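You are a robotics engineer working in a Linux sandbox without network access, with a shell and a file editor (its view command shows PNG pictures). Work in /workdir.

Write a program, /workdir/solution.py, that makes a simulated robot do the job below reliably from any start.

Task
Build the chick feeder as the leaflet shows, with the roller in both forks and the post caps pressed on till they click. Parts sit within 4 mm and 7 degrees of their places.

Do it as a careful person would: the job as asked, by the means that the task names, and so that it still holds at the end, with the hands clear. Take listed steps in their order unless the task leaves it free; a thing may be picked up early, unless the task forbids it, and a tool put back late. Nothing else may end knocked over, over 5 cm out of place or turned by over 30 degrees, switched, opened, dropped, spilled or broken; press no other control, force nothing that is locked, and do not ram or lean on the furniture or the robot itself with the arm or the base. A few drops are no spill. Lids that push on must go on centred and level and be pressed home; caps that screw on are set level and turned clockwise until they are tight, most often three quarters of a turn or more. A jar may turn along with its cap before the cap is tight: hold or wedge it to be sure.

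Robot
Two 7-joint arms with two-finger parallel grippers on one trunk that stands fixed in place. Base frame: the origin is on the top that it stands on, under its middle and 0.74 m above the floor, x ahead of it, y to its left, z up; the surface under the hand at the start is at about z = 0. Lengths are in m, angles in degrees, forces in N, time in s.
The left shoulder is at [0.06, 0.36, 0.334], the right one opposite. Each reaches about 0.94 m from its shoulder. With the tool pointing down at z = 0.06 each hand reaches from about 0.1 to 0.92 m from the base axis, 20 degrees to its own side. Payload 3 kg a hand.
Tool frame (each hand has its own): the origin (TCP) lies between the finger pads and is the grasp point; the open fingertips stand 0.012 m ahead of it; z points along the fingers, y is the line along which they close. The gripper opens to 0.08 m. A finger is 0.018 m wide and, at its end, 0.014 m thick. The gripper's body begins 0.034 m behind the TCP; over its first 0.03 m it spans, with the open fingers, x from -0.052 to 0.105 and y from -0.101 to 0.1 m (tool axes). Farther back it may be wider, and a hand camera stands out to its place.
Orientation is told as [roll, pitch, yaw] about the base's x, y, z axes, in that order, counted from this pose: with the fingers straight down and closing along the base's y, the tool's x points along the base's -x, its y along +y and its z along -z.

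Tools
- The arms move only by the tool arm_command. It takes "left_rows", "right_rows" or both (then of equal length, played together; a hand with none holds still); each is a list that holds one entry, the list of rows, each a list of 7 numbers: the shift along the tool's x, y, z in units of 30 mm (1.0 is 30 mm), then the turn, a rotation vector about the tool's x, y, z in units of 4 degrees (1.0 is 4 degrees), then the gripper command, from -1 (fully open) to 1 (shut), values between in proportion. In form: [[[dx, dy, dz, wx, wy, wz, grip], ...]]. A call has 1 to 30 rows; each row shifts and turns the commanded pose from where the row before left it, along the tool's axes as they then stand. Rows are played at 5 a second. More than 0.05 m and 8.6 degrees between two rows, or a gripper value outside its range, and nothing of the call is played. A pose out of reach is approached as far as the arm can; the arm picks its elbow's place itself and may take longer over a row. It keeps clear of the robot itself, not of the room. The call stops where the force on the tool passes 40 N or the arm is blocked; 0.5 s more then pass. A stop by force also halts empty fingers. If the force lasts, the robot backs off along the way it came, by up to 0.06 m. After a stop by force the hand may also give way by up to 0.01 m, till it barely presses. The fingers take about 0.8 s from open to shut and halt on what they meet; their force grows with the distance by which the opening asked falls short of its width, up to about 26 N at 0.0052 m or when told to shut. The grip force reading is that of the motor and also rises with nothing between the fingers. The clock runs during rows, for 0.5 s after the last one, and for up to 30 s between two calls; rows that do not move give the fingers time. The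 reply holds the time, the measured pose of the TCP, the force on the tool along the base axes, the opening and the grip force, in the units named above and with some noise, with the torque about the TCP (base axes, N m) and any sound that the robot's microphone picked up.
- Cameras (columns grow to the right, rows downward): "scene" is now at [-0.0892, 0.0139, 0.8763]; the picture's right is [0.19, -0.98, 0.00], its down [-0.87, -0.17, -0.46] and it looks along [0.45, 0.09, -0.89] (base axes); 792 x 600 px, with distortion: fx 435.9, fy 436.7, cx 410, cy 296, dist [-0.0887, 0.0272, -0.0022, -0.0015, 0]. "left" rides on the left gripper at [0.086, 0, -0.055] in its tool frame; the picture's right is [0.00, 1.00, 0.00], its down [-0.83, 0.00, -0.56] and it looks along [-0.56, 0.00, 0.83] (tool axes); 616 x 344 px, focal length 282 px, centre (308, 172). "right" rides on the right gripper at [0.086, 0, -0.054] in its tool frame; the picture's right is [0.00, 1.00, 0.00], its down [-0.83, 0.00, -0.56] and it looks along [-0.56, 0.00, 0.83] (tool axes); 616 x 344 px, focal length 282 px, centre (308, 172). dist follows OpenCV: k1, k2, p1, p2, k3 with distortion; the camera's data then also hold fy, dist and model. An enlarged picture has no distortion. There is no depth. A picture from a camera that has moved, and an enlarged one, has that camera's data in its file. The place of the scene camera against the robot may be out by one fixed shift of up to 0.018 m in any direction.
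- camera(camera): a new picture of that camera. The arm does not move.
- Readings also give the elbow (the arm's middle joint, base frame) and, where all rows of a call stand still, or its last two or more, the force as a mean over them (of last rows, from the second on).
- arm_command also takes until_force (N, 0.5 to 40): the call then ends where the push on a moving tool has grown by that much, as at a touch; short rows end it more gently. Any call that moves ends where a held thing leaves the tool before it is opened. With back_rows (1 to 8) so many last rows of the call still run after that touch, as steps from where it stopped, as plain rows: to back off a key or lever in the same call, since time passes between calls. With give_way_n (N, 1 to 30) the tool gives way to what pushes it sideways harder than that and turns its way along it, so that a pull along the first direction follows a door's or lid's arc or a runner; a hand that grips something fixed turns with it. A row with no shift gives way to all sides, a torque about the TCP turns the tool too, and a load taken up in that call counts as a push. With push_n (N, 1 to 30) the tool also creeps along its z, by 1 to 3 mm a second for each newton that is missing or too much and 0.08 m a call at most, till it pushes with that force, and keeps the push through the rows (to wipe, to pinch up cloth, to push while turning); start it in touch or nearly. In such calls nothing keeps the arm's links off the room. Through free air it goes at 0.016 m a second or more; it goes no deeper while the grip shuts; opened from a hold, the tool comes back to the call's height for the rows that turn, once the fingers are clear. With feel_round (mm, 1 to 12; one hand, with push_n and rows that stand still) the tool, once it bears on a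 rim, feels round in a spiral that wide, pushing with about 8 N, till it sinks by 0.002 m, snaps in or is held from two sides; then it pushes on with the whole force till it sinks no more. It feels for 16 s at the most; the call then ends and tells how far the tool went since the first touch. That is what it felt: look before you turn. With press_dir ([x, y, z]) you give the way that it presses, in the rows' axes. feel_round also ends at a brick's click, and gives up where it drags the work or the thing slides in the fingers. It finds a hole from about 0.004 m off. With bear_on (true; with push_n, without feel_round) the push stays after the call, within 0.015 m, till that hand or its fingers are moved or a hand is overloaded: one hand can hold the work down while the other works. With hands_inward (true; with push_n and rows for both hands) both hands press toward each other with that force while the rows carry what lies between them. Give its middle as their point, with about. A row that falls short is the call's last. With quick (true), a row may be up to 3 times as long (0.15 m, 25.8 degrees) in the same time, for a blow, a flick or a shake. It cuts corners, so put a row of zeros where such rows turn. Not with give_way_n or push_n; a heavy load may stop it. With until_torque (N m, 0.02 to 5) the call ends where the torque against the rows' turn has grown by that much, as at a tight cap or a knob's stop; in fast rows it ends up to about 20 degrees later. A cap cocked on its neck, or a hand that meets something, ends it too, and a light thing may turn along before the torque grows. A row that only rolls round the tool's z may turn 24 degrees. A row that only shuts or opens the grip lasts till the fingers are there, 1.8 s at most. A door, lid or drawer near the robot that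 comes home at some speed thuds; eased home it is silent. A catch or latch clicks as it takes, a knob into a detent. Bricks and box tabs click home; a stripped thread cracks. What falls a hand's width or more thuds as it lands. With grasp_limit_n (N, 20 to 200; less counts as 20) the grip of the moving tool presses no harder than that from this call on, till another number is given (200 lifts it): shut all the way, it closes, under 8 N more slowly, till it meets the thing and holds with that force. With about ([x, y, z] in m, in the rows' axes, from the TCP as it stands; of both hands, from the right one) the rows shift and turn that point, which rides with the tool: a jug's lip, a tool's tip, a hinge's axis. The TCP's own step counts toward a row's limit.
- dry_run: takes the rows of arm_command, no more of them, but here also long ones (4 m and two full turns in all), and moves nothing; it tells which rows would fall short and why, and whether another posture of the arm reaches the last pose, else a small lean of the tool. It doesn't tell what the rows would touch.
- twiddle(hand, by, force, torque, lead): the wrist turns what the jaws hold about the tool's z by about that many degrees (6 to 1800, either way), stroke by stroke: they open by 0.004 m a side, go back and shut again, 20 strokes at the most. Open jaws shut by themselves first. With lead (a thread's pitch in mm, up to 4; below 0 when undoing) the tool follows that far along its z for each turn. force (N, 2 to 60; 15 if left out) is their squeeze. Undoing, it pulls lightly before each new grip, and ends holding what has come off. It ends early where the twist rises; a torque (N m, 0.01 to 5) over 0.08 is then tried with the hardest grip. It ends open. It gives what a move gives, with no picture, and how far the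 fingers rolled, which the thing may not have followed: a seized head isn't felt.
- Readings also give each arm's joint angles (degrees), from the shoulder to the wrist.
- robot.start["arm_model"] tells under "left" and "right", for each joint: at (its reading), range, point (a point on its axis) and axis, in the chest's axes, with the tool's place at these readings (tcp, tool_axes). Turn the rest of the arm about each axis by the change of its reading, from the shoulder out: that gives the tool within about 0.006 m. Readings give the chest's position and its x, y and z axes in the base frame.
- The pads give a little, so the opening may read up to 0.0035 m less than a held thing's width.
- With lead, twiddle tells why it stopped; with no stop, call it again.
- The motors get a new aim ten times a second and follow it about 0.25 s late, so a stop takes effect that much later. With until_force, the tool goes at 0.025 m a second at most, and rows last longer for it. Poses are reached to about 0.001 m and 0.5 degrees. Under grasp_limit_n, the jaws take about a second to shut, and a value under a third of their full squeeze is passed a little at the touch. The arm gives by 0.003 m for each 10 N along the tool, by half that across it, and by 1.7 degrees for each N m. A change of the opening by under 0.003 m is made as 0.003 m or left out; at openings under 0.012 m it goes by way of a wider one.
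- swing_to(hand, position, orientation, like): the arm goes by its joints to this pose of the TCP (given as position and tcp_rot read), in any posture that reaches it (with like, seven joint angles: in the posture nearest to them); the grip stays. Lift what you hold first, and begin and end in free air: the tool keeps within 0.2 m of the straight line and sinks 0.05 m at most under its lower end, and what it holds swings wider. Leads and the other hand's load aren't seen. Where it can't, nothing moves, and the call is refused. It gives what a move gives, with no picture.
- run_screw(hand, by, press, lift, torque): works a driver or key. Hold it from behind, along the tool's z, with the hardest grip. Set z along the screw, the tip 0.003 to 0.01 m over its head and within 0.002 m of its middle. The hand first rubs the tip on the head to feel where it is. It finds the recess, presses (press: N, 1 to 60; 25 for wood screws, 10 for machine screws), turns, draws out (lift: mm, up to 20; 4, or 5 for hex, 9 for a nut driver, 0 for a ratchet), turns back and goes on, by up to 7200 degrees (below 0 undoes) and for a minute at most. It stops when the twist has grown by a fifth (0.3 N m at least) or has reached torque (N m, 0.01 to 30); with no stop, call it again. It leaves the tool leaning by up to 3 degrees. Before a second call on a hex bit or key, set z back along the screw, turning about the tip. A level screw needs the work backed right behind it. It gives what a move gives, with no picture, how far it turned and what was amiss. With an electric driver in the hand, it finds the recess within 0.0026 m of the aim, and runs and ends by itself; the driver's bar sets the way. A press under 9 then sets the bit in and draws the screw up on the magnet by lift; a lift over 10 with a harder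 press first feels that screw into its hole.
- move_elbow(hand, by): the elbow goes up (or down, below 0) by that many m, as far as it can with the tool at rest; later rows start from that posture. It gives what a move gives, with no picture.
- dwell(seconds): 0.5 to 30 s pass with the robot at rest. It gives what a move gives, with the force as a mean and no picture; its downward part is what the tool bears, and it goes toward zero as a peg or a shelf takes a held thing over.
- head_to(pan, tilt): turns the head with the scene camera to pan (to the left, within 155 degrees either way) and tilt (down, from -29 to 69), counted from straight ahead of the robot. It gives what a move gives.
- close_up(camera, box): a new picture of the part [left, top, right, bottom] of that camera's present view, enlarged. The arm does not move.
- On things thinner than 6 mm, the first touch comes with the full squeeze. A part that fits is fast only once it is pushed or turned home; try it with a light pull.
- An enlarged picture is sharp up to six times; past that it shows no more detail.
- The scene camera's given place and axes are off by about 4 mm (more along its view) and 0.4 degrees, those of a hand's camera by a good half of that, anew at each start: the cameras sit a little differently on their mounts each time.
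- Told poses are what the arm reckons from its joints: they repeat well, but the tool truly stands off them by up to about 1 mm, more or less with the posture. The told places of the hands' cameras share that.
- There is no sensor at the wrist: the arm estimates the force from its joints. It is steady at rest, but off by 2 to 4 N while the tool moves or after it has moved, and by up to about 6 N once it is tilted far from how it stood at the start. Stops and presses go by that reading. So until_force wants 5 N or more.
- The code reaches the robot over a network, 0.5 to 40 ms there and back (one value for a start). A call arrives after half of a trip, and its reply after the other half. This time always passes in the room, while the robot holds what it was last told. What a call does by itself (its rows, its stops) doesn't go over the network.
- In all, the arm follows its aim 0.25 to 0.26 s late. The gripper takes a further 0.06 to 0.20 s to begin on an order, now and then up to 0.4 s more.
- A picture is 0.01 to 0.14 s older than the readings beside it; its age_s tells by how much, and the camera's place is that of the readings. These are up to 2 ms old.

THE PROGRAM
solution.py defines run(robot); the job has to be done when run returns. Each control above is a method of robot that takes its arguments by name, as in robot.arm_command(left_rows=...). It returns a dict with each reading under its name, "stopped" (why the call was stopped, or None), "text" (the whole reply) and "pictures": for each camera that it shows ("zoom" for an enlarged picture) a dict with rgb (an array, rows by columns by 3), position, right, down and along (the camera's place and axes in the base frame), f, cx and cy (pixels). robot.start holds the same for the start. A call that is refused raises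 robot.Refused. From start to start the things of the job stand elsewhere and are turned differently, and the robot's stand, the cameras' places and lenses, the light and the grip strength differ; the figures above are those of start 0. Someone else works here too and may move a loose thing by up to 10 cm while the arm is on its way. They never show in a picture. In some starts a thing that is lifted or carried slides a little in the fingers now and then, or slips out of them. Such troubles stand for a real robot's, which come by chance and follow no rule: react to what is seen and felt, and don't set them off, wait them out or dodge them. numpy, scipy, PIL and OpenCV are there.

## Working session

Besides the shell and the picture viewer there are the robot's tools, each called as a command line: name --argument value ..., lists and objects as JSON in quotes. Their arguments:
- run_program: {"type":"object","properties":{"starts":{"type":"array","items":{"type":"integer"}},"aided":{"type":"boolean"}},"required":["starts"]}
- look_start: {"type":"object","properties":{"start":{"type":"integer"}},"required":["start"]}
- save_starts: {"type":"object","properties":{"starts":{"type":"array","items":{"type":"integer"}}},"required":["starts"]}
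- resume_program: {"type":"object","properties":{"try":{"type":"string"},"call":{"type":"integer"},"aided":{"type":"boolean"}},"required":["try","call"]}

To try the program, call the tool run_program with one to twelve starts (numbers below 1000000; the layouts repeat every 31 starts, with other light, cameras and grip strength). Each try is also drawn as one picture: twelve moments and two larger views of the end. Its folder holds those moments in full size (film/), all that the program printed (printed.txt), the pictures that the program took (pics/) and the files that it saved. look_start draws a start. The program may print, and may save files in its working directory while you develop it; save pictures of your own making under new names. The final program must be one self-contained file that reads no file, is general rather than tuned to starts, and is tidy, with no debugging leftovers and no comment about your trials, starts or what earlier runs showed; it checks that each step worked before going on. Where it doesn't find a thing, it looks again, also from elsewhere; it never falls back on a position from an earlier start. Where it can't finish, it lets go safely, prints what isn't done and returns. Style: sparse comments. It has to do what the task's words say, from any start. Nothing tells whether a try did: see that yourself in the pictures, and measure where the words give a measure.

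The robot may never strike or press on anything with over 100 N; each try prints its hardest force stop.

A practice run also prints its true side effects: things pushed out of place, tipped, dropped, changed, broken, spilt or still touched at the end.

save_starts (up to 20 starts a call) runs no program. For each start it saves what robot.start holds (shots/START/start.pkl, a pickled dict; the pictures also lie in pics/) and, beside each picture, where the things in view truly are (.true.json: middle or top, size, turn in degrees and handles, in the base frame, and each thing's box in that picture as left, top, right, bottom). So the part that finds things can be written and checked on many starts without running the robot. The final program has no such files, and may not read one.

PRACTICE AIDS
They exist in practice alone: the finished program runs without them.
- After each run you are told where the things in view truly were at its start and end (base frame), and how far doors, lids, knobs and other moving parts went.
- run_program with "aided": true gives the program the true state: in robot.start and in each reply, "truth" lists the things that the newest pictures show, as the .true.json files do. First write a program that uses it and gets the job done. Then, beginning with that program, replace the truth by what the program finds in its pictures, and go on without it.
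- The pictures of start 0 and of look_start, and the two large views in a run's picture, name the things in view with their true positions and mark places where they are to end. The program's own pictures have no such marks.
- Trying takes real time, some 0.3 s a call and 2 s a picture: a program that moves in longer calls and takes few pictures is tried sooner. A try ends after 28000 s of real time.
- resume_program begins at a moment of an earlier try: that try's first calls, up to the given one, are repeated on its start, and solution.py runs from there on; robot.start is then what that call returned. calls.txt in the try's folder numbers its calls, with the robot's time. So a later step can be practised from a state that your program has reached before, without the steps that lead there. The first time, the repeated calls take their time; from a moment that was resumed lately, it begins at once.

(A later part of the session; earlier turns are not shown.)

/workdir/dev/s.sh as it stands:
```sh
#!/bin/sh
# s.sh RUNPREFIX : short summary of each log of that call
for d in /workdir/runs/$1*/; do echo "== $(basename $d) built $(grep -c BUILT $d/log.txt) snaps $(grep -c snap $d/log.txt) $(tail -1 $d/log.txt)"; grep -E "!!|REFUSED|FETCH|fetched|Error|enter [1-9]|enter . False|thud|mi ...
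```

run_program --starts '[100,101,102,103,104,105,106,107,108,109,110,111]' --aided true

```text
start 100: the program ran to its end; ended at 589 s after 498 calls; force stops 0; side effects: none; picture: runs/038_start100/film.png
truly, at the start (base frame, m): feed trough middle [0.178, 0.058, 0.02], turned 122.0 degrees; wire hoop middle [0.415, -0.099, 0.052], turned -90.0 degrees; wire hoop middle [0.415, -0.143, 0.052], turned -90.0 degrees; wire hoop middle [0.415, -0.187, 0.052], turned -90.0 degrees; wire hoop middle [0.415, -0.231, 0.052], turned -90.0 degrees; wire hoop middle [0.415, -0.275, 0.052], turned -90.0 degrees; trough divider middle [0.28, -0.1, 0.033], turned -90.0 degrees; forked post middle [0.375, 0.53, 0.076], turned -90.0 degrees; trough divider middle [0.28, -0.15, 0.033], turned -90.0 degrees; forked post middle [0.375, 0.455, 0.076], turned -90.0 degrees; guard roller middle [0.34, 0.385, 0.017], turned 0.0 degrees; post cap middle [0.37, -0.315, 0.009], turned 107.0 degrees; post cap middle [0.198, -0.213, 0.009], turned 4.0 degrees; leaflet middle [0.595, 0.062, 0.133], turned -86.0 degrees; feeder base middle [0.385, 0.14, 0.019], turned -90.0 degrees
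truly, at the end (base frame, m): feed trough middle [0.385, 0.14, 0.051], turned 90.0 degrees; wire hoop middle [0.385, 0.046, 0.064], turned -90.0 degrees; wire hoop middle [0.385, 0.092, 0.064], turned -90.0 degrees; wire hoop middle [0.385, 0.142, 0.064], turned -90.0 degrees; wire hoop middle [0.386, 0.189, 0.064], turned -90.0 degrees; wire hoop middle [0.385, 0.235, 0.064], turned -90.0 degrees; trough divider middle [0.385, 0.115, 0.063], turned -90.0 degrees; forked post middle [0.385, -0.003, 0.087], turned 90.0 degrees; trough divider middle [0.384, 0.164, 0.063], turned -90.0 degrees; forked post middle [0.385, 0.283, 0.087], turned -90.0 degrees; guard roller middle [0.385, 0.14, 0.136], turned -90.0 degrees; post cap middle [0.385, -0.003, 0.16], turned 90.0 degrees; post cap middle [0.385, 0.283, 0.16], turned 0.0 degrees
The feeder is built.

start 101: the program ran to its end; ended at 1036 s after 617 calls; force stops 0; side effects: none; picture: runs/038_start101/film.png
truly, at the start (base frame, m): feed trough middle [0.187, 0.125, 0.02], turned -119.0 degrees; wire hoop middle [0.415, -0.15, 0.052], turned -90.0 degrees; wire hoop middle [0.415, -0.194, 0.052], turned -90.0 degrees; wire hoop middle [0.415, -0.238, 0.052], turned -90.0 degrees; wire hoop middle [0.415, -0.282, 0.052], turned -90.0 degrees; wire hoop middle [0.415, -0.326, 0.052], turned -90.0 degrees; trough divider middle [0.28, -0.15, 0.033], turned -90.0 degrees; forked post middle [0.375, 0.48, 0.076], turned -90.0 degrees; trough divider middle [0.28, -0.2, 0.033], turned -90.0 degrees; forked post middle [0.375, 0.405, 0.076], turned -90.0 degrees; guard roller middle [0.525, 0.197, 0.013], turned -82.0 degrees; post cap middle [0.62, -0.265, 0.009], turned 53.0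 degrees; post cap middle [0.263, -0.417, 0.009], turned 110.0 degrees; leaflet middle [0.676, 0.087, 0.133], turned -90.0 degrees; feeder base middle [0.385, 0.09, 0.019], turned -90.0 degrees
truly, at the end (base frame, m): feed trough middle [0.386, 0.091, 0.051], turned -90.0 degrees; wire hoop middle [0.309, 0.114, 0.024], turned 164.0 degrees; wire hoop middle [0.385, -0.006, 0.064], turned -90.0 degrees; wire hoop middle [0.385, 0.042, 0.064], turned -90.0 degrees; wire hoop middle [0.385, 0.09, 0.064], turned -90.0 degrees; wire hoop middle [0.386, 0.137, 0.064], turned -90.0 degrees; trough divider middle [0.386, 0.066, 0.063], turned -91.0 degrees; forked post middle [0.375, 0.48, 0.076], turned -90.0 degrees; trough divider middle [0.386, 0.114, 0.063], turned -90.0 degrees; forked post middle [0.375, 0.405, 0.076], turned -90.0 degrees; guard roller middle [0.67, 0.401, 0.013], turned 8.0 degrees; post cap middle [0.62, -0.265, 0.009], turned 53.0 degrees; post cap middle [0.263, -0.417, 0.009], turned 110.0 degrees
Stopped: no hoop was found that can be taken.
Not done: hoop, post, post, roller, cap, cap.

start 102: the program ran to its end; ended at 740 s after 575 calls; force stops 0; side effects: none; picture: runs/038_start102/film.png
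truly, at the start (base frame, m): feed trough middle [0.172, 0.001, 0.02], turned 102.0 degrees; wire hoop middle [0.415, -0.2, 0.052], turned -90.0 degrees; wire hoop middle [0.415, -0.244, 0.052], turned -90.0 degrees; wire hoop middle [0.415, -0.288, 0.052], turned -90.0 degrees; wire hoop middle [0.415, -0.332, 0.052], turned -90.0 degrees; wire hoop middle [0.415, -0.376, 0.052], turned -90.0 degrees; trough divider middle [0.28, -0.2, 0.033], turned -90.0 degrees; forked post middle [0.375, 0.43, 0.076], turned -90.0 degrees; trough divider middle [0.28, -0.25, 0.033], turned -90.0 degrees; forked post middle [0.375, 0.355, 0.076], turned -90.0 degrees; guard roller middle [0.34, 0.285, 0.017], turned 0.0 degrees; post cap middle [0.064, -0.072, 0.009], turned 33.0 degrees; post cap middle [0.245, -0.428, 0.009], turned -100.0 degrees; leaflet middle [0.652, -0.064, 0.133], turned -97.0 degrees; feeder base middle [0.385, 0.04, 0.019], turned -90.0 degrees
truly, at the end (base frame, m): feed trough middle [0.384, 0.041, 0.051], turned 90.0 degrees; wire hoop middle [0.384, -0.055, 0.064], turned -90.0 degrees; wire hoop middle [0.384, -0.007, 0.064], turned -90.0 degrees; wire hoop middle [0.384, 0.041, 0.064], turned -90.0 degrees; wire hoop middle [0.384, 0.09, 0.064], turned -90.0 degrees; wire hoop middle [0.384, 0.137, 0.064], turned -90.0 degrees; trough divider middle [0.384, 0.017, 0.063], turned -90.0 degrees; forked post middle [0.384, 0.184, 0.087], turned -90.0 degrees; trough divider middle [0.384, 0.065, 0.063], turned -90.0 degrees; forked post middle [0.384, -0.102, 0.087], turned -90.0 degrees; guard roller middle [0.384, 0.042, 0.136], turned -90.0 degrees; post cap middle [0.384, -0.103, 0.16], turned 90.0 degrees; post cap middle [0.384,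 0.185, 0.16], turned 90.0 degrees
The feeder is built.

start 103: the program ran to its end; ended at 530 s after 446 calls; force stops 0; side effects: none; picture: runs/038_start103/film.png
truly, at the start (base frame, m): feed trough middle [0.22, 0.02, 0.02], turned 98.0 degrees; wire hoop middle [0.415, -0.149, 0.052], turned -90.0 degrees; wire hoop middle [0.415, -0.193, 0.052], turned -90.0 degrees; wire hoop middle [0.415, -0.237, 0.052], turned -90.0 degrees; wire hoop middle [0.415, -0.281, 0.052], turned -90.0 degrees; wire hoop middle [0.415, -0.325, 0.052], turned -90.0 degrees; trough divider middle [0.28, -0.15, 0.033], turned -90.0 degrees; forked post middle [0.375, 0.48, 0.076], turned -90.0 degrees; trough divider middle [0.28, -0.2, 0.033], turned -90.0 degrees; forked post middle [0.375, 0.405, 0.076], turned -90.0 degrees; guard roller middle [0.34, 0.335, 0.017], turned 0.0 degrees; post cap middle [0.433, -0.395, 0.009], turned -67.0 degrees; post cap middle [0.143, -0.221, 0.009], turned 146.0 degrees; leaflet middle [0.652, 0.007, 0.133], turned -81.0 degrees; feeder base middle [0.385, 0.09, 0.019], turned -90.0 degrees
truly, at the end (base frame, m): feed trough middle [0.385, 0.091, 0.051], turned 90.0 degrees; wire hoop middle [0.385, 0.042, 0.064], turned -90.0 degrees; wire hoop middle [0.385, -0.006, 0.064], turned -90.0 degrees; wire hoop middle [0.385, 0.091, 0.064], turned -90.0 degrees; wire hoop middle [0.386, 0.14, 0.064], turned -90.0 degrees; wire hoop middle [0.385, 0.188, 0.064], turned -90.0 degrees; trough divider middle [0.385, 0.067, 0.063], turned -90.0 degrees; forked post middle [0.385, -0.053, 0.087], turned 90.0 degrees; trough divider middle [0.385, 0.115, 0.063], turned -90.0 degrees; forked post middle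 [0.385, 0.233, 0.087], turned -90.0 degrees; guard roller middle [0.385, 0.092, 0.136], turned -90.0 degrees; post cap middle [0.385, -0.053, 0.16], turned 0.0 degrees; post cap middle [0.385, 0.233, 0.16], turned 91.0 degrees
The feeder is built.

start 104: the program ran to its end; ended at 540 s after 459 calls; force stops 0; side effects: none; picture: runs/038_start104/film.png
truly, at the start (base frame, m): feed trough middle [0.175, 0.051, 0.02], turned -118.0 degrees; wire hoop middle [0.415, -0.249, 0.052], turned -90.0 degrees; wire hoop middle [0.415, -0.293, 0.052], turned -90.0 degrees; wire hoop middle [0.415, -0.337, 0.052], turned -90.0 degrees; wire hoop middle [0.415, -0.381, 0.052], turned -90.0 degrees; wire hoop middle [0.415, -0.425, 0.052], turned -90.0 degrees; trough divider middle [0.28, -0.25, 0.033], turned -90.0 degrees; forked post middle [0.375, 0.38, 0.076], turned -90.0 degrees; trough divider middle [0.28, -0.3, 0.033], turned -90.0 degrees; forked post middle [0.375, 0.305, 0.076], turned -90.0 degrees; guard roller middle [0.34, 0.235, 0.017], turned 0.0 degrees; post cap middle [0.161, -0.245, 0.009], turned -11.0 degrees; post cap middle [0.525, -0.137, 0.009], turned -32.0 degrees; leaflet middle [0.686, 0.025, 0.133], turned -87.0 degrees; feeder base middle [0.385, -0.01, 0.019], turned -90.0 degrees
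truly, at the end (base frame, m): feed trough middle [0.385, -0.01, 0.051], turned -90.0 degrees; wire hoop middle [0.385, -0.106, 0.064], turned -91.0 degrees; wire hoop middle [0.385, -0.058, 0.064], turned -90.0 degrees; wire hoop middle [0.385, -0.01, 0.064], turned -90.0 degrees; wire hoop middle [0.385, 0.084, 0.064], turned -90.0 degrees; wire hoop middle [0.385, 0.038, 0.064], turned -90.0 degrees; trough divider middle [0.386, -0.033, 0.063], turned -90.0 degrees; forked post middle [0.385, 0.133, 0.087], turned -90.0 degrees; trough divider middle [0.385, 0.014, 0.063], turned -90.0 degrees; forked post middle [0.385, -0.153, 0.087], turned -90.0 degrees; guard roller middle [0.386, -0.008, 0.136], turned -90.0 degrees; post cap middle [0.385, 0.133, 0.16], turned -90.0 degrees; post cap middle [0.385, -0.153, 0.16], turned 0.0 degrees
The feeder is built.

start 105: the program ran to its end; ended at 596 s after 499 calls; force stops 0; side effects: none; picture: runs/038_start105/film.png
truly, at the start (base frame, m): feed trough middle [0.116, 0.03, 0.02], turned 80.0 degrees; wire hoop middle [0.415, -0.15, 0.052], turned -90.0 degrees; wire hoop middle [0.415, -0.194, 0.052], turned -90.0 degrees; wire hoop middle [0.415, -0.238, 0.052], turned -90.0 degrees; wire hoop middle [0.415, -0.282, 0.052], turned -90.0 degrees; wire hoop middle [0.415, -0.326, 0.052], turned -90.0 degrees; trough divider middle [0.28, -0.15, 0.033], turned -90.0 degrees; forked post middle [0.375, 0.48, 0.076], turned -90.0 degrees; trough divider middle [0.28, -0.2, 0.033], turned -90.0 degrees; forked post middle [0.375, 0.405, 0.076], turned -90.0 degrees; guard roller middle [0.34, 0.335, 0.017], turned 0.0 degrees; post cap middle [0.317, -0.278, 0.009], turned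 115.0 degrees; post cap middle [0.22, -0.019, 0.009], turned 33.0 degrees; leaflet middle [0.621, -0.003, 0.133], turned -85.0 degrees; feeder base middle [0.385, 0.09, 0.019], turned -90.0 degrees
truly, at the end (base frame, m): feed trough middle [0.385, 0.09, 0.051], turned 90.0 degrees; wire hoop middle [0.385, 0.042, 0.064], turned -90.0 degrees; wire hoop middle [0.385, -0.006, 0.064], turned -90.0 degrees; wire hoop middle [0.386, 0.09, 0.064], turned -89.0 degrees; wire hoop middle [0.385, 0.138, 0.064], turned -90.0 degrees; wire hoop middle [0.385, 0.186, 0.064], turned -90.0 degrees; trough divider middle [0.386, 0.066, 0.063], turned -90.0 degrees; forked post middle [0.385, -0.053, 0.087], turned 90.0 degrees; trough divider middle [0.386, 0.114, 0.063], turned -90.0 degrees; forked post middle [0.386, 0.233, 0.087], turned -90.0 degrees; guard roller middle [0.385, 0.089, 0.136], turned -90.0 degrees; post cap middle [0.385, -0.053, 0.16], turned 90.0 degrees; post cap middle [0.386, 0.234, 0.16], turned 0.0 degrees
The feeder is built.

start 106: the program ran to its end; ended at 630 s after 485 calls; force stops 0; side effects: none; picture: runs/038_start106/film.png
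truly, at the start (base frame, m): feed trough middle [0.24, -0.21, 0.02], turned -90.0 degrees; wire hoop middle [0.415, -0.449, 0.052], turned -90.0 degrees; wire hoop middle [0.415, -0.493, 0.052], turned -90.0 degrees; wire hoop middle [0.415, -0.537, 0.052], turned -90.0 degrees; wire hoop middle [0.415, -0.581, 0.052], turned -90.0 degrees; wire hoop middle [0.415, -0.625, 0.052], turned -90.0 degrees; trough divider middle [0.28, -0.45, 0.033], turned -90.0 degrees; forked post middle [0.375, 0.18, 0.076], turned -90.0 degrees; trough divider middle [0.28, -0.5, 0.033], turned -90.0 degrees; forked post middle [0.375, 0.105, 0.076], turned -90.0 degrees; guard roller middle [0.127, -0.142, 0.013], turned 87.0 degrees; leaflet middle [0.608, -0.16, 0.133], turned -77.0 degrees; feeder base middle [0.385, -0.21, 0.019], turned -90.0 degrees
truly, at the end (base frame, m): feed trough middle [0.385, -0.209, 0.051], turned -90.0 degrees; wire hoop middle [0.385, -0.306, 0.064], turned -90.0 degrees; wire hoop middle [0.386, -0.259, 0.064], turned -90.0 degrees; wire hoop middle [0.386, -0.114, 0.064], turned -89.0 degrees; wire hoop middle [0.386, -0.21, 0.064], turned -90.0 degrees; wire hoop middle [0.385, -0.162, 0.064], turned -90.0 degrees; trough divider middle [0.386, -0.185, 0.063], turned -90.0 degrees; forked post middle [0.385, -0.067, 0.087], turned -90.0 degrees; trough divider middle [0.386, -0.233, 0.063], turned -90.0 degrees; forked post middle [0.386, -0.354, 0.087], turned -90.0 degrees; guard roller middle [0.385, -0.213, 0.136], turned 90.0 degrees; post cap middle [0.386, -0.354, 0.16], turned -179.0 degrees; post cap middle [0.385, -0.067, 0.16], turned 0.0 degrees
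The feeder is built.

start 107: the program ran to its end; ended at 582 s after 498 calls; force stops 0; side effects: none; picture: runs/038_start107/film.png
truly, at the start (base frame, m): feed trough middle [0.131, -0.134, 0.02], turned 74.0 degrees; wire hoop middle [0.415, -0.05, 0.052], turned -90.0 degrees; wire hoop middle [0.415, -0.094, 0.052], turned -90.0 degrees; wire hoop middle [0.415, -0.138, 0.052], turned -90.0 degrees; wire hoop middle [0.415, -0.182, 0.052], turned -90.0 degrees; wire hoop middle [0.415, -0.226, 0.052], turned -90.0 degrees; trough divider middle [0.28, -0.05, 0.033], turned -90.0 degrees; forked post middle [0.375, 0.58, 0.076], turned -90.0 degrees; trough divider middle [0.28, -0.1, 0.033], turned -90.0 degrees; forked post middle [0.375, 0.505, 0.076], turned -90.0 degrees; guard roller middle [0.253, 0.259, 0.013], turned -99.0 degrees; post cap middle [0.187, 0.047, 0.009], turned -146.0 degrees; post cap middle [0.253, -0.258, 0.009], turned -18.0 degrees; leaflet middle [0.625, 0.213, 0.133], turned -77.0 degrees; feeder base middle [0.385, 0.19, 0.019], turned -90.0 degrees
truly, at the end (base frame, m): feed trough middle [0.386, 0.19, 0.051], turned 90.0 degrees; wire hoop middle [0.385, 0.094, 0.064], turned -90.0 degrees; wire hoop middle [0.385, 0.142, 0.064], turned -90.0 degrees; wire hoop middle [0.385, 0.238, 0.064], turned -90.0 degrees; wire hoop middle [0.385, 0.188, 0.064], turned -90.0 degrees; wire hoop middle [0.385, 0.286, 0.064], turned -90.0 degrees; trough divider middle [0.386, 0.166, 0.063], turned -90.0 degrees; forked post middle [0.385, 0.047, 0.087], turned 90.0 degrees; trough divider middle [0.385, 0.214, 0.063], turned -90.0 degrees; forked post middle [0.386, 0.333, 0.087], turned -90.0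 degrees; guard roller middle [0.386, 0.192, 0.136], turned -90.0 degrees; post cap middle [0.385, 0.047, 0.16], turned -180.0 degrees; post cap middle [0.386, 0.333, 0.16], turned 0.0 degrees
The feeder is built.

start 108: the program ran to its end; ended at 559 s after 475 calls; force stops 0; side effects: none; picture: runs/038_start108/film.png
truly, at the start (base frame, m): feed trough middle [0.146, -0.172, 0.02], turned 29.0 degrees; wire hoop middle [0.415, -0.35, 0.052], turned -90.0 degrees; wire hoop middle [0.415, -0.394, 0.052], turned -90.0 degrees; wire hoop middle [0.415, -0.438, 0.052], turned -90.0 degrees; wire hoop middle [0.415, -0.482, 0.052], turned -90.0 degrees; wire hoop middle [0.415, -0.526, 0.052], turned -90.0 degrees; trough divider middle [0.28, -0.35, 0.033], turned -90.0 degrees; forked post middle [0.375, 0.28, 0.076], turned -90.0 degrees; trough divider middle [0.28, -0.4, 0.033], turned -90.0 degrees; forked post middle [0.375, 0.205, 0.076], turned -90.0 degrees; guard roller middle [0.172, 0.158, 0.013], turned -102.0 degrees; post cap middle [0.479, -0.591, 0.009], turned -51.0 degrees; post cap middle [0.604, -0.416, 0.009], turned 118.0 degrees; leaflet middle [0.67, -0.135, 0.133], turned -86.0 degrees; feeder base middle [0.385, -0.11, 0.019], turned -90.0 degrees
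truly, at the end (base frame, m): feed trough middle [0.384, -0.11, 0.051], turned 90.0 degrees; wire hoop middle [0.385, -0.206, 0.064], turned -90.0 degrees; wire hoop middle [0.385, -0.014, 0.064], turned -90.0 degrees; wire hoop middle [0.386, -0.156, 0.064], turned -90.0 degrees; wire hoop middle [0.385, -0.11, 0.064], turned -90.0 degrees; wire hoop middle [0.384, -0.06, 0.064], turned -90.0 degrees; trough divider middle [0.385, -0.135, 0.063], turned -90.0 degrees; forked post middle [0.385, 0.033, 0.087], turned -90.0 degrees; trough divider middle [0.384, -0.086, 0.063], turned -89.0 degrees; forked post middle [0.385, -0.253, 0.087], turned -90.0 degrees; guard roller middle [0.385, -0.11, 0.136], turned -90.0 degrees; post cap middle [0.385, -0.253, 0.16], turned 0.0 degrees; post cap middle [0.385, 0.033, 0.16], turned -180.0 degrees
The feeder is built.

start 109: the program ran to its end; ended at 1161 s after 627 calls; force stops 0; side effects: none; picture: runs/038_start109/film.png
truly, at the start (base frame, m): feed trough middle [0.168, -0.089, 0.02], turned 76.0 degrees; wire hoop middle [0.365, -0.299, 0.052], turned -90.0 degrees; wire hoop middle [0.365, -0.343, 0.052], turned -90.0 degrees; wire hoop middle [0.365, -0.387, 0.052], turned -90.0 degrees; wire hoop middle [0.365, -0.431, 0.052], turned -90.0 degrees; wire hoop middle [0.365, -0.475, 0.052], turned -90.0 degrees; trough divider middle [0.23, -0.3, 0.033], turned -90.0 degrees; forked post middle [0.325, 0.33, 0.076], turned -90.0 degrees; trough divider middle [0.23, -0.35, 0.033], turned -90.0 degrees; forked post middle [0.325, 0.255, 0.076], turned -90.0 degrees; guard roller middle [0.086, 0.143, 0.013], turned -27.0 degrees; post cap middle [0.184, -0.254, 0.009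], turned 155.0 degrees; leaflet middle [0.604, -0.128, 0.133], turned -99.0 degrees; feeder base middle [0.335, -0.06, 0.019], turned -90.0 degrees
truly, at the end (base frame, m): feed trough middle [0.335, -0.06, 0.051], turned 90.0 degrees; wire hoop middle [0.335, -0.156, 0.064], turned -90.0 degrees; wire hoop middle [0.335, -0.109, 0.064], turned -90.0 degrees; wire hoop middle [0.336, -0.014, 0.064], turned -90.0 degrees; wire hoop middle [0.336, -0.06, 0.064], turned -90.0 degrees; wire hoop middle [0.336, 0.036, 0.064], turned -90.0 degrees; trough divider middle [0.336, -0.085, 0.063], turned -90.0 degrees; forked post middle [0.336, 0.083, 0.087], turned -90.0 degrees; trough divider middle [0.335, -0.037, 0.063], turned -90.0 degrees; forked post middle [0.335, -0.203, 0.087], turned -90.0 degrees; guard roller middle [0.335, -0.058, 0.136], turned -90.0 degrees; post cap middle [0.103, -0.295, 0.009], turned 145.0 degrees; post cap middle [0.335, -0.203, 0.16], turned 179.0 degrees
Stopped: no cap was found that can be taken.
Not done: cap.

start 110: the program ran to its end; ended at 616 s after 509 calls; force stops 0; side effects: none; picture: runs/038_start110/film.png
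truly, at the start (base frame, m): feed trough middle [0.138, 0.053, 0.02], turned -107.0 degrees; wire hoop middle [0.415, -0.25, 0.052], turned -90.0 degrees; wire hoop middle [0.415, -0.294, 0.052], turned -90.0 degrees; wire hoop middle [0.415, -0.338, 0.052], turned -90.0 degrees; wire hoop middle [0.415, -0.382, 0.052], turned -90.0 degrees; wire hoop middle [0.415, -0.426, 0.052], turned -90.0 degrees; trough divider middle [0.28, -0.25, 0.033], turned -90.0 degrees; forked post middle [0.375, 0.38, 0.076], turned -90.0 degrees; trough divider middle [0.28, -0.3, 0.033], turned -90.0 degrees; forked post middle [0.375, 0.305, 0.076], turned -90.0 degrees; guard roller middle [0.504, 0.025, 0.013], turned -98.0 degrees; post cap middle [0.303, -0.406, 0.009], turned 64.0 degrees; post cap middle [0.119, -0.195, 0.009], turned -3.0 degrees; leaflet middle [0.666, -0.073, 0.133], turned -88.0 degrees; feeder base middle [0.385, -0.01, 0.019], turned -90.0 degrees
truly, at the end (base frame, m): feed trough middle [0.386, -0.009, 0.051], turned -90.0 degrees; wire hoop middle [0.385, -0.107, 0.064], turned -90.0 degrees; wire hoop middle [0.385, -0.058, 0.064], turned -90.0 degrees; wire hoop middle [0.385, -0.01, 0.064], turned -90.0 degrees; wire hoop middle [0.385, 0.086, 0.064], turned -90.0 degrees; wire hoop middle [0.385, 0.038, 0.064], turned -90.0 degrees; trough divider middle [0.386, -0.033, 0.063], turned -90.0 degrees; forked post middle [0.385, 0.133, 0.087], turned -90.0 degrees; trough divider middle [0.386, 0.015, 0.063], turned -90.0 degrees; forked post middle [0.385, -0.153, 0.087], turned -90.0 degrees; guard roller middle [0.385, -0.01, 0.136], turned -90.0 degrees; post cap middle [0.385, 0.133, 0.16], turned 0.0 degrees; post cap middle [0.385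, -0.153, 0.16], turned 0.0 degrees
The feeder is built.

start 111: the program ran to its end; ended at 583 s after 498 calls; force stops 0; side effects: none; picture: runs/038_start111/film.png
truly, at the start (base frame, m): feed trough middle [0.134, 0.129, 0.02], turned 90.0 degrees; wire hoop middle [0.415, -0.05, 0.052], turned -90.0 degrees; wire hoop middle [0.415, -0.094, 0.052], turned -90.0 degrees; wire hoop middle [0.415, -0.138, 0.052], turned -90.0 degrees; wire hoop middle [0.415, -0.182, 0.052], turned -90.0 degrees; wire hoop middle [0.415, -0.226, 0.052], turned -90.0 degrees; trough divider middle [0.28, -0.05, 0.033], turned -90.0 degrees; forked post middle [0.375, 0.58, 0.076], turned -90.0 degrees; trough divider middle [0.28, -0.1, 0.033], turned -90.0 degrees; forked post middle [0.375, 0.505, 0.076], turned -90.0 degrees; guard roller middle [0.265, 0.17, 0.013], turned -95.0 degrees; post cap middle [0.196, -0.105, 0.009], turned -38.0 degrees; post cap middle [0.056, -0.179, 0.009], turned -87.0 degrees; leaflet middle [0.653, 0.135, 0.133], turned -94.0 degrees; feeder base middle [0.385, 0.19, 0.019], turned -90.0 degrees
truly, at the end (base frame, m): feed trough middle [0.385, 0.191, 0.051], turned 90.0 degrees; wire hoop middle [0.385, 0.094, 0.064], turned -90.0 degrees; wire hoop middle [0.385, 0.142, 0.064], turned -89.0 degrees; wire hoop middle [0.385, 0.19, 0.064], turned -91.0 degrees; wire hoop middle [0.386, 0.238, 0.064], turned -90.0 degrees; wire hoop middle [0.385, 0.286, 0.064], turned -90.0 degrees; trough divider middle [0.386, 0.167, 0.063], turned -91.0 degrees; forked post middle [0.385, 0.047, 0.087], turned 90.0 degrees; trough divider middle [0.386, 0.215, 0.063], turned -90.0 degrees; forked post middle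 [0.385, 0.333, 0.087], turned -90.0 degrees; guard roller middle [0.385, 0.189, 0.136], turned -90.0 degrees; post cap middle [0.385, 0.047, 0.16], turned 0.0 degrees; post cap middle [0.385, 0.333, 0.16], turned 179.0 degrees
The feeder is built.
```

```bash
cd /workdir && W=150 N=8 dev/s.sh 038
```

```text
== 038_start100 built 13 snaps 2 END t=589 calls 498 real 795 cpu 69
 enter 0 False -1.8
 enter 1 True -6.1
 !! Dropped the cap slipped out of the fingers
== 038_start101 built 7 snaps 0 END t=1036 calls 617 real 1200 cpu 269
 FETCH roller [524.0 197.1 15.0][0.0 0.0 -82.3]
 fetched True [670.2 401.0 13.8][0.1 -0.2 7.9]
 !! Dropped the hoop slipped out of the fingers
 REVIEWED t=292 pic 76 [('post', '[375 480 3]'), ('post', '[375 405 3]'), ('roller', '[670 401 14]'), ('cap', '[262 -417 0]'), ('cap', '[619 -265 0]')]
 !! Trouble no hoop was found that can be taken
 REVIEWED t=529 pic 139 [('post', '[375 480 3]'), ('post', '[375 405 3]'), ('roller', '[670 401 14]'), ('cap', '[262 -417 0]'), ('cap', '[619 -265 0]')
 !! Trouble no hoop was found that can be taken
      2 !! Moved the hoop has been moved
== 038_start102 built 13 snaps 2 END t=740 calls 575 real 947 cpu 114
 FETCH cap [63.4 -72.4 0.0][0.0 0.0 123.1]
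 !! Trouble the cap was not gripped well
 FETCH cap [63.4 -72.2 -0.1][-0.1 -0.1 122.9]
 !! Trouble the cap was not gripped well
 FETCH cap [63.3 -72.2 -0.4][0.1 0.0 123.1]
 !! Moved the cap has been moved
 enter 1 True -4.6
 !! Trouble the hand does not get to the cap
== 038_start103 built 13 snaps 2 END t=530 calls 446 real 714 cpu 56
== 038_start104 built 13 snaps 2 END t=540 calls 459 real 714 cpu 58
== 038_start105 built 13 snaps 2 END t=596 calls 499 real 810 cpu 60
 enter 0 False -1.5
 enter 1 True -5.8
 enter 0 False -0.7
 enter 1 True -6.1
== 038_start106 built 13 snaps 2 END t=630 calls 485 real 855 cpu 80
 FETCH cap [93.1 -532.0 0.0][0.0 0.0 -10.7]
 fetched True [590.2 -521.0 -0.3][-0.2 -0.0 79.1]
== 038_start107 built 13 snaps 2 END t=582 calls 498 real 817 cpu 69
 FETCH roller [253.1 259.1 15.0][0.0 0.0 -99.5]
 fetched True [189.5 200.5 14.6][0.1 -0.2 -129.2]
 #373 REFUSED swing_to {'hand': 'right', 'position': [0.1894968747879407, 0.20055590085224984, 0.10258664627415562], 'orientation': [-0.147930557970753
 !! Refusal the right arm cannot swing there: it found no way there; nothing moved
 !! Refusal the right hand fell short by 42 mm
== 038_start108 built 13 snaps 2 END t=559 calls 475 real 749 cpu 57
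 enter 1 True -5.9
== 038_start109 built 12 snaps 1 END t=1161 calls 627 real 1471 cpu 492
 FETCH cap [184.1 -254.8 0.0][0.0 0.0 155.0]
 fetched False [184.1 -254.8 0.0][0.0 0.0 155.0]
 FETCH cap [184.1 -254.8 0.0][0.0 0.0 155.0]
 !! Moved the cap has been moved
 FETCH cap [102.1 -297.0 1.7][7.0 0.0 145.5]
 fetched False [102.1 -297.0 1.7][7.0 0.0 145.5]
 FETCH cap [102.1 -297.0 1.7][7.0 0.0 145.5]
 fetched False [102.1 -297.0 1.7][7.0 0.0 145.5]
== 038_start110 built 13 snaps 2 END t=616 calls 509 real 795 cpu 68
 FETCH roller [504.3 25.1 15.0][0.0 0.0 -98.4]
 fetched True [550.6 358.7 14.1][-0.2 -0.4 -98.2]
 !! Dropped the post slipped out of the fingers
== 038_start111 built 13 snaps 2 END t=583 calls 498 real 763 cpu 66
 FETCH roller [264.8 170.0 15.0][0.0 0.0 84.6]
 fetched True [229.9 159.9 13.9][-0.0 0.2 84.8]
 #435 REFUSED swing_to {'hand': 'left', 'position': [0.05596211151706194, -0.1576849878303933, 0.0990241765559623], 'orientation': [0.0, 15.00000000000
 !! Refusal the left arm cannot swing there: it found no way there; nothing moved
 !! Trouble the hand does not get to the cap
 #462 REFUSED swing_to {'hand': 'left', 'position': [0.05613732719913939, -0.17952874288280882, 0.10150717854097048], 'orientation': [0.020699181685803
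 !! Refusal the left arm cannot swing there: it found no way there; nothing moved
```

```bash
cd /workdir && grep -n "" runs/038_start101/log.txt | awk -F: '{print}' | sed -n '/PICK hoop/,$p' | tail -n +60 | cut -c1-210 | head -75
```

```text
121:  lower ->16.0 (entry 22) False
122:  enter 0 True -6.0
123:  #290 t=399 arm_c l {'until_force': 10} [384.5 90.8 109.3] F [0.7, 1.7, 4.6] w 0.0034  
124:  lower ->-1.4 (entry 22) False
125:  measure pic 106 sup [0.68 0.00] [68 68 68] dhold [-0.08 0.40 -0.09][0.25 0.03 0.07] vs seat [-0.33 0.93 -1.42][0.14 -0.15 0.15] dbase [0.12 -0.21 -0.06] err[-0.8 0.9 -1.7] tilt 1
126:  BUILT hoop 0.60 [-0.01 0.54 -0.67][0.40 -0.99 -0.49] err[-1.1 0.3 -1.0] tilt 0
127:#295 t=403 PICK hoop left cost 0.5 tool [0.0 0.0 93.7][0.0 -0.0 90.0] part [413.8 -323.0 3.7][0.0 3.0 -90.0]
128:  sight pic 109 0.70 0.78 [1.88 0.48 0.02][0.12 0.01 0.14] err[0.7 0.8 -0.4] tilt 3
129:  sight pic 110 0.57 0.72 [-1.06 0.09 -0.75][0.01 -0.05 -0.09] err[-0.4 0.9 -1.1] tilt 3
130:  sight pic 111 0.60 0.69 [-0.09 -0.03 0.11][-0.04 0.02 -0.14] err[-0.5 0.9 -1.0] tilt 3
131:  #304 t=413 arm_c l {'until_force': 7} [414.1 -327.6 95.9] F [1.9, 0.1, 1.6] w 0.0225  
132:  sight pic 112 0.63 0.68 [0.14 -0.29 -0.09][-0.16 -0.03 -0.05] err[-0.4 0.8 -1.1] tilt 3
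133:  held [3.4] hold vs nominal [-0.53 -0.12 0.33][0.07 -0.06 0.09]
134:  measure pic 113 sup [0.62 0.83] [67 67 67] dhold [-0.10 -0.03 0.02][-0.18 0.06 0.03] vs seat [-0.27 0.01 62.78][-0.18 0.25 -0.24] dbase [-0.18 0.12 -0.01] err[-0.5 0.3 -0.5] tilt 0
135:  #314 t=425 arm_c l {'until_force': 8} [384.2 138.3 136.2] F [1.5, 1.3, 1.1] w 0.0034  
136:  measure pic 115 sup [0.64 0.69] [65 65 64] dhold [-0.19 -0.51 0.03][-0.28 0.11 0.05] vs seat [0.08 -0.26 26.54][-0.35 -0.04 -0.04] dbase [-0.03 0.03 -0.02] err[-0.4 0.2 -0.8] tilt 0
137:  #320 t=429 arm_c l {'until_force': 6} [384.6 136.7 132.0] F [0.4, 1.5, 1.1] w 0.0034 stopped in row 5 (left hand): the force on the tool changed by as much as was asked; the commanded p 
138:  lower ->22.3 (entry 22) True
139:  #321 t=446 arm_c l {'push_n': 10, 'feel_round': 3} [383.7 136.0 126.7] F [1.8, -0.8, 0.3] w 0.0034  ['the left tool went since the first touch: [-0.0018, -0.0001, -0.0049]']
140:  enter 0 True -5.0
141:  #322 t=450 arm_c l {'until_force': 10} [384.4 135.3 109.5] F [1.5, 1.1, 5.9] w 0.0034  
142:  lower ->-0.2 (entry 22) False
143:  measure pic 117 sup [0.61 0.00] [61 62 61] dhold [0.04 4.15 0.02][2.65 -0.00 0.16] vs seat [-0.38 1.52 -0.10][2.80 0.15 0.55] dbase [0.35 0.20 -0.04] err[-0.3 0.6 -0.5] tilt 2
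144:  BUILT hoop 0.58 [0.08 -1.85 -0.12][0.94 0.38 -0.33] err[-0.7 -1.2 -0.5] tilt 2
145:  !! Trouble no hoop was found that can be taken
146:  RETRIEVE hoop pic 127 [415.4 -145.9 3.2][-0.2 -3.8 90.0] None
147:  fallen hoop pic 129 views 4 0.34 [0.39 0.31 0.39 0.26] [352.3 149.1 -5.5][71.9 8.8 -26.9] err[24.6 -6.7 -14.8] tilt 90 cpu 2.5
148:  #362 t=524 swing r {} [264.5 97.7 214.7] F [1.7, -0.2, -1.2] w 0.0177  ['posture off 9: [53.4, 1.8, 12.6, 135.4, -0.9, 43.0, -23.5] vs [ 62.   2.   4. 135.  -0.  43. -24.]']
149:  REVIEWED t=529 pic 139 [('post', '[375 480 3]'), ('post', '[375 405 3]'), ('roller', '[670 401 14]'), ('cap', '[262 -417 0]'), ('cap', '[619 -265 0]')] missing ['hoop']
150:  !! Trouble no hoop was found that can be taken
151:  RETRIEVE hoop pic 146 [415.4 -145.9 3.2][-0.2 -3.8 90.0] None
152:  fallen hoop pic 148 views 4 0.29 [0.27 0.33 0.52 0.19] [358.8 143.1 -20.5][-45.0 -28.4 132.5] err[35.7 -5.8 -14.7] tilt 90 cpu 1.9
153:  fallen hoop pic 149 views 5 0.32 [0.39 0.31 0.33 0.18 0.31] [357.1 147.2 -19.8][-54.1 -9.4 148.2] err[31.5 -2.2 -16.1] tilt 90 cpu 2.5
154:  REVIEWED t=570 pic 151 [('post', '[375 480 3]'), ('post', '[375 405 3]'), ('roller', '[670 401 14]'), ('cap', '[262 -417 0]'), ('cap', '[619 -265 0]')] missing []
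155:#387 t=570 PICK hoop left cost 1.7 tool [0.0 0.0 95.6][0.0 15.0 -90.0] part [423.5 382.0 3.7][0.0 0.4 38.0]
156:  !! Moved the hoop has been moved
157:  RETRIEVE hoop pic 159 [423.5 382.0 3.7][0.0 0.4 38.0] 0.0037
158:  fallen hoop pic 161 views 4 0.40 [0.33 0.48 0.23 0.46] [381.2 119.7 -17.4][-18.8 29.2 160.9] err[46.2 -1.6 -1.8] tilt 90 cpu 2.2
159:  fallen hoop pic 162 views 5 0.35 [0.36 0.24 0.72 0.47 0.33] [353.9 107.9 -31.8][-11.1 13.8 168.3] err[32.1 -12.8 -10.1] tilt 90 cpu 1.9
160:  REVIEWED t=625 pic 166 [('post', '[375 480 3]'), ('post', '[375 405 3]'), ('roller', '[670 401 14]'), ('cap', '[262 -417 0]'), ('cap', '[619 -265 0]')] missing []
161:#417 t=625 PICK hoop right cost 2.1 tool [0.0 0.0 95.6][-0.0 15.0 90.0] part [328.5 371.3 3.7][0.0 -0.1 147.8]
162:  !! Moved the hoop has been moved
163:  RETRIEVE hoop pic 174 [328.5 371.3 3.7][0.0 -0.1 147.8] 0.0037
164:  fallen hoop pic 176 views 4 0.50 [0.53 0.36 0.00 0.00] [359.5 60.7 -4.9][-53.9 20.1 -73.5] err[14.5 20.4 -42.3] tilt 0 cpu 1.2
165:  fallen hoop pic 177 views 5 0.34 [0.38 0.40 0.00 0.00 0.29] [360.6 124.3 92.1][137.5 5.9 41.7] err[-5.5 7.6 -7.0] tilt 0 cpu 1.5
166:  fallen hoop pic 178 views 6 0.29 [0.26 0.19 0.00 0.00 0.32 0.41] [420.5 96.0 97.6][-123.6 37.9 54.0] err[-6.4 16.3 12.7] tilt 0 cpu 2.5
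167:  fallen hoop pic 179 views 7 0.26 [0.31 0.27 0.00 0.00 0.22 0.19 0.33] [366.2 141.8 89.5][-124.3 -18.2 -143.6] err[-2.1 14.9 -0.2] tilt 0 cpu 2.9
168:  REVIEWED t=699 pic 181 [('post', '[375 480 3]'), ('post', '[375 405 3]'), ('roller', '[670 401 14]'), ('cap', '[262 -417 0]'), ('cap', '[619 -265 0]')] missing []
169:FETCH hoop [387.4 428.9 3.7][0.0 0.3 38.0]
170:  fetched False [387.4 428.9 3.7][0.0 0.3 38.0]
171:  !! Trouble no hoop was found that can be taken
172:  RETRIEVE hoop pic 188 [387.4 428.9 3.7][0.0 0.3 38.0] 0.0037
173:  #462 t=721 swing r {} [410.0 510.2 356.0] F [0.4, 1.2, -1.0] w 0.0347  ['posture off 14: [68.5, 73.5, 9.5, 30.8, 29.0, -2.3, 23.9] vs [69. 82.  6. 17. 18.  4. 37.]']
174:  fallen hoop pic 190 views 4 0.43 [0.43 0.42 0.59 0.00] [310.2 164.1 84.2][-113.6 43.9 170.9] err[7.4 4.5 46.4] tilt 90 cpu 2.0
175:  fallen hoop pic 191 views 5 0.33 [0.26 0.18 0.00 0.00 0.49] [349.8 101.5 -16.8][-1.9 -26.8 0.2] err[19.2 -11.0 2.0] tilt 90 cpu 2.0
176:  fallen hoop pic 192 views 6 0.32 [0.34 0.30 0.00 0.00 0.35 0.29] [349.1 108.2 -17.2][-8.5 14.6 166.2] err[26.8 -9.8 4.8] tilt 90 cpu 2.4
177:  fallen hoop pic 193 views 7 0.37 [0.45 0.25 0.00 0.00 0.48 0.24 0.37] [369.4 106.6 -37.4][13.3 -20.4 -16.6] err[41.7 -13.3 -17.6] tilt 90 cpu 2.2
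178:  REVIEWED t=807 pic 203 [('post', '[375 480 3]'), ('post', '[375 405 3]'), ('roller', '[670 401 14]'), ('cap', '[262 -417 0]'), ('cap', '[619 -265 0]')] missing ['hoop']
179:  !! Trouble no hoop was found that can be taken
180:  RETRIEVE hoop pic 210 [387.4 428.9 3.7][0.0 0.3 38.0] 0.0037
181:  #509 t=829 swing r {} [410.1 510.7 356.4] F [0.8, 0.4, -0.6] w 0.0347  ['posture off 14: [68.2, 73.7, 10.5, 30.5, 29.0, -2.0, 22.7] vs [69. 82.  6. 17. 18.  4. 37.]']
182:  fallen hoop pic 212 views 4 0.40 [0.41 0.42 0.00 0.00] [295.5 148.9 104.7][154.3 -54.5 -43.8] err[-2.5 -4.5 55.6] tilt 90 cpu 2.3
183:  fallen hoop pic 213 views 5 0.29 [0.14 0.39 0.00 0.00 0.40] [339.1 102.6 4.9][-8.6 27.5 -179.2] err[8.3 -18.9 23.0] tilt 90 cpu 2.6
184:  fallen hoop pic 214 views 6 0.50 [0.64 0.46 0.00 0.00 0.66 0.18] [381.8 120.3 -33.8][-14.5 23.0 164.0] err[52.0 -0.2 -15.0] tilt 90 cpu 2.9
185:  REVIEWED t=857 pic 215 [('post', '[375 480 3]'), ('post', '[375 405 3]'), ('roller', '[670 401 14]'), ('cap', '[262 -417 0]'), ('cap', '[619 -265 0]')] missing []
186:FETCH hoop [381.8 120.3 -33.8][-14.5 23.0 164.0]
187:  fetched False [381.8 120.3 -33.8][-14.5 23.0 164.0]
188:  !! Trouble no hoop was found that can be taken
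189:  RETRIEVE hoop pic 222 [381.8 120.3 -33.8][-14.5 23.0 164.0] None
190:  fallen hoop pic 224 views 4 0.51 [0.65 0.52 0.53 0.25] [384.9 122.7 -33.6][-17.3 24.5 164.1] err[53.8 0.1 -15.9] tilt 90 cpu 2.6
191:  REVIEWED t=887 pic 225 [('post', '[375 480 3]'), ('post', '[375 405 3]'), ('roller', '[670 401 14]'), ('cap', '[262 -417 0]'), ('cap', '[619 -265 0]')] missing []
192:FETCH hoop [384.9 122.7 -33.6][-17.3 24.5 164.1]
193:  fetched False [384.9 122.7 -33.6][-17.3 24.5 164.1]
194:  !! Trouble no hoop was found that can be taken
195:  RETRIEVE hoop pic 232 [384.9 122.7 -33.6][-17.3 24.5 164.1] None
```

```bash
cd /workdir && grep -n "" runs/038_start101/log.txt | sed -n '58,90p' | cut -c1-230; echo; grep -n "FETCH cap" -A14 runs/038_start109/log.txt | cut -c1-230 | sed -n '1,40p'
```

```text
58:  #135 t=191 arm_c l {'until_force': 10} [385.6 113.9 84.8] F [-0.1, 0.8, 6.6] w 0.0043  
59:  lower ->-0.8 (entry 37) False
60:  measure pic 50 sup [0.75 0.00] [75 75 75] dhold [-0.03 0.12 -0.07][0.02 -0.03 -0.06] vs seat [-0.17 -0.55 -0.63][0.06 -0.01 0.20] dbase [0.27 -0.06 -0.07] err[-0.6 0.0 -1.5] tilt 0
61:  BUILT divider 0.69 [-0.28 0.56 0.35][0.42 -0.44 0.29] err[-0.9 0.9 -0.6] tilt 0
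62:#140 t=195 PICK hoop right cost 0.4 tool [0.0 0.0 93.7][0.0 -0.0 90.0] part [414.0 -147.0 3.7][0.0 -3.1 90.0]
63:  sight pic 53 0.71 0.76 [1.71 1.29 -0.01][0.71 0.00 0.20] err[0.8 1.1 -0.4] tilt 3
64:  sight pic 54 0.67 0.75 [-0.05 -0.07 0.14][-0.07 -0.06 -0.08] err[0.7 1.1 -0.3] tilt 3
65:  sight pic 55 0.70 0.75 [-0.21 -0.27 -0.30][-0.13 -0.01 -0.22] err[0.4 0.9 -0.6] tilt 3
66:  #151 t=210 arm_c r {'until_force': 7} [415.6 -152.5 97.1] F [1.0, 0.4, -0.1] w 0.0232  
67:  sight pic 56 0.67 0.72 [-0.14 0.07 -0.36][0.18 -0.08 0.03] err[0.2 0.9 -0.9] tilt 3
68:  held [3.6] hold vs nominal [-0.11 0.31 0.55][-0.19 0.23 -0.26]
69:  #156 t=216 swing r {} [392.3 -24.2 174.8] F [0.8, 0.4, 0.1] w 0.0 stopped (right hand): the held thing left the tool; the commanded pose is now the measured one 
70:  !! Dropped the hoop slipped out of the fingers
71:  RETRIEVE hoop pic 64 [415.4 -145.9 3.2][-0.2 -3.8 90.0] None
72:  fallen hoop pic 66 views 4 0.34 [0.50 0.27 0.15 0.31] [318.8 132.3 -40.5][-4.5 -20.0 133.2] err[25.3 -12.2 -17.5] tilt 90 cpu 1.7
73:  #193 t=292 swing r {} [264.8 97.9 213.6] F [1.0, -0.6, -1.2] w 0.0  ['posture off 9: [53.0, 1.9, 13.0, 135.5, -1.0, 42.6, -23.4] vs [ 62.   2.   4. 135.  -0.  43. -24.]']
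74:  REVIEWED t=292 pic 76 [('post', '[375 480 3]'), ('post', '[375 405 3]'), ('roller', '[670 401 14]'), ('cap', '[262 -417 0]'), ('cap', '[619 -265 0]')] missing ['hoop']
75:#194 t=292 PICK hoop right cost 0.3 tool [0.0 0.0 93.7][0.0 -0.0 90.0] part [413.7 -190.7 3.7][-0.0 -3.3 90.1]
76:  sight pic 76 0.67 0.72 [2.61 0.01 0.01][0.23 0.01 -0.17] err[1.3 0.4 -0.4] tilt 3
77:  sight pic 77 0.70 0.75 [-1.68 -0.28 -0.73][-0.44 -0.07 -0.35] err[-0.5 0.5 -1.1] tilt 3
78:  sight pic 78 0.74 0.76 [0.05 0.23 -0.02][0.11 0.09 -0.07] err[-0.4 0.6 -1.1] tilt 3
79:  #205 t=308 arm_c r {'until_force': 7} [414.9 -196.0 96.6] F [-0.4, 0.4, 1.0] w 0.0229  
80:  sight pic 79 0.72 0.76 [0.10 0.18 -0.10][0.12 0.07 0.02] err[-0.2 0.7 -1.2] tilt 3
81:  held [3.7] hold vs nominal [0.59 0.00 -0.00][-0.00 0.21 0.18]
82:  measure pic 80 sup [0.74 0.84] [76 76 76] dhold [0.56 -0.61 -0.10][-0.38 -0.21 0.14] vs seat [-0.63 0.67 62.80][-0.08 -0.14 0.16] dbase [0.44 -0.20 0.11] err[0.4 0.6 -0.5] tilt 0
83:  #216 t=318 arm_c r {'until_force': 8} [384.5 -5.8 135.2] F [0.8, -0.1, -0.6] w 0.0037  
84:  measure pic 82 sup [0.71 0.79] [73 72 73] dhold [0.08 -0.20 -0.07][-0.14 0.01 -0.08] vs seat [0.08 -0.72 25.81][0.07 -0.13 -0.01] dbase [-0.10 0.08 0.02] err[-0.0 0.2 -1.5] tilt 1
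85:  #221 t=322 arm_c r {'until_force': 6} [384.8 -5.4 125.8] F [-0.1, -0.4, 0.1] w 0.0037  
86:  lower ->16.2 (entry 22) False
87:  enter 0 True -5.8
88:  #222 t=326 arm_c r {'until_force': 10} [384.6 -5.5 108.4] F [0.7, 0.7, 2.6] w 0.0037  
89:  lower ->-1.2 (entry 22) False
90:  measure pic 84 sup [0.73 0.82] [75 75 75] dhold [0.06 -1.12 -0.06][-0.67 -0.02 0.00] vs seat [0.50 -0.52 -1.21][-0.59 -0.16 -0.00] dbase [-0.04 0.08 -0.05] err[0.3 0.0 -1.5] tilt 0

2:FETCH cap [184.1 -254.8 0.0][0.0 0.0 155.0]
3-  fetched False [184.1 -254.8 0.0][0.0 0.0 155.0]
4-#33 t=78 PICK trough left cost 1.5 tool [0.0 0.0 26.0][0.0 -0.0 180.0] part [168.3 -88.9 0.0][0.0 0.0 76.4]
5-  sight pic 16 0.81 0.76 [-0.29 0.67 -0.14][-0.02 0.03 -0.04] err[-0.0 0.7 -0.1] tilt 0
6-  sight pic 17 0.80 0.74 [0.32 0.07 0.31][-0.02 -0.10 -0.06] err[0.3 0.8 0.2] tilt 0
7-  #44 t=114 arm_c l {'until_force': 7} [168.4 -88.4 25.3] F [-1.8, -0.6, 0.2] w 0.074  
8-  sight pic 18 0.81 0.74 [-0.01 -0.14 -0.06][-0.02 -0.03 -0.00] err[0.3 0.7 0.1] tilt 0
9-  held [56.0] hold vs nominal [0.28 0.05 0.19][-0.11 -0.04 0.05]
10-  measure pic 19 sup [0.82 0.67] [74 74 74] dhold [-0.00 -0.37 -0.29][-0.02 0.11 0.12] vs seat [0.52 -0.27 94.68][-0.03 0.30 0.10] dbase [0.00 0.00 0.00] err[-0.4 -0.3 0.1] tilt 0
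11-  #53 t=124 arm_c l {'until_force': 8} [334.9 -60.3 70.2] F [0.0, 1.0, -0.3] w 0.0558  
12-  measure pic 21 sup [0.77 0.64] [32 61 71] dhold [-0.05 -0.57 -8.91][-1.68 -0.02 -0.05] vs seat [-0.28 -1.08 3.24][-1.81 0.08 -0.25] dbase [0.55 0.00 0.03] err[0.3 0.5 -0.3] tilt 2
13-  #59 t=128 arm_c l {'until_force': 8} [335.7 -60.5 76.9] F [-0.5, 0.1, -2.8] w 0.0558  
14-  #61 t=130 arm_c l {'until_force': 6} [335.6 -60.0 67.7] F [-0.9, -0.7, -1.9] w 0.0558  
15-  lower ->0.8 (entry 7) False
16-  enter 0 True -6.2
--
21:FETCH cap [184.1 -254.8 0.0][0.0 0.0 155.0]
22-#67 t=135 PICK cap left cost 9.4 tool [-0.0 -13.0 16.9][0.0 -15.0 90.0] part [184.1 -254.8 0.0][0.0 0.0 155.0]
23-  sight pic 26 0.90 0.87 [-1.39 0.76 -0.22][-0.01 -0.02 0.10] err[-1.3 -0.0 -0.2] tilt 0
24-  !! Moved the cap has been moved
25-  RETRIEVE cap pic 35 [182.7 -254.0 0.0][0.0 0.0 155.1] 0.0
26-  fallen cap pic 37 views 4 0.62 [0.58 0.67 0.55 0.71] [102.1 -297.0 1.7][7.0 0.0 145.5] err[-0.3 -1.1 1.7] tilt 0 cpu 1.7
27-  REVIEWED t=182 pic 38 [('divider', '[230 -349 4]'), ('divider', '[230 -299 4]'), ('post', '[325 330 3]'), ('post', '[325 255 3]'), ('roller', '[86 142 15]'), ('cap', '[252 -494 0]'), ('cap', '[102 -297 2]')] missing []
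28:FETCH cap [102.1 -297.0 1.7][7.0 0.0 145.5]
29-  fetched False [102.1 -297.0 1.7][7.0 0.0 145.5]
30-#91 t=182 PICK divider left cost 3.3 tool [0.0 0.0 52.0][0.0 -0.0 90.0] part [229.6 -299.5 4.0][0.0 0.0 89.8]
31-  sight pic 38 0.79 0.76 [1.37 -0.07 0.05][-0.11 0.06 -0.58] err[1.0 0.5 0.0] tilt 0
32-  sight pic 39 0.73 0.74 [-0.33 0.10 -0.32][0.02 0.12 0.25] err[0.7 0.6 -0.3] tilt 0
33-  sight pic 40 0.43 0.62 [-0.14 -0.13 0.02][-0.12 0.09 -0.26] err[0.6 0.5 -0.2] tilt 0
34-  #103 t=209 arm_c l {'until_force': 7} [230.7 -299.8 55.4] F [-1.4, -0.3, -0.1] w 0.0227  
35-  sight pic 41 0.61 0.60 [-0.29 -0.30 -0.56][0.03 -0.02 0.34] err[0.3 0.2 -0.8] tilt 0
36-  held [4.3] hold vs nominal [-0.41 0.16 0.21][-0.18 -0.15 0.21]
37-  measure pic 42 sup [0.77 0.00] [77 77 77] dhold [0.05 -0.03 -0.10][0.01 0.03 0.26] vs seat [-0.00 -0.21 77.61][-0.03 -0.41 0.25] dbase [0.07 0.19 0.06] err[0.4 0.6 -1.1] tilt 1
38-  #114 t=221 arm_c l {'until_force': 8} [336.3 -84.0 127.5] F [-1.7, 0.6, 0.7] w 0.0043  
39-  measure pic 44 sup [0.78 0.00] [78 78 78] dhold [0.03 -0.07 -0.00][0.04 -0.02 0.19] vs seat [-0.38 -0.25 40.95][0.04 -0.13 0.01] dbase [0.15 0.03 -0.05] err[0.3 -0.4 -1.0] tilt 0
40-  #121 t=227 arm_c l {'until_force': 6} [336.1 -84.2 117.2] F [-0.8, 0.7, 0.3] w 0.0043  
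41-  lower ->30.8 (entry 37) False
42-  enter 0 True -6.2
--
47:FETCH cap [102.1 -297.0 1.7][7.0 0.0 145.5]
```

```bash
cd /workdir/dev && python lg.py 038_start109 2 0.8 26 35 36 37
```

```text
(no output)
```

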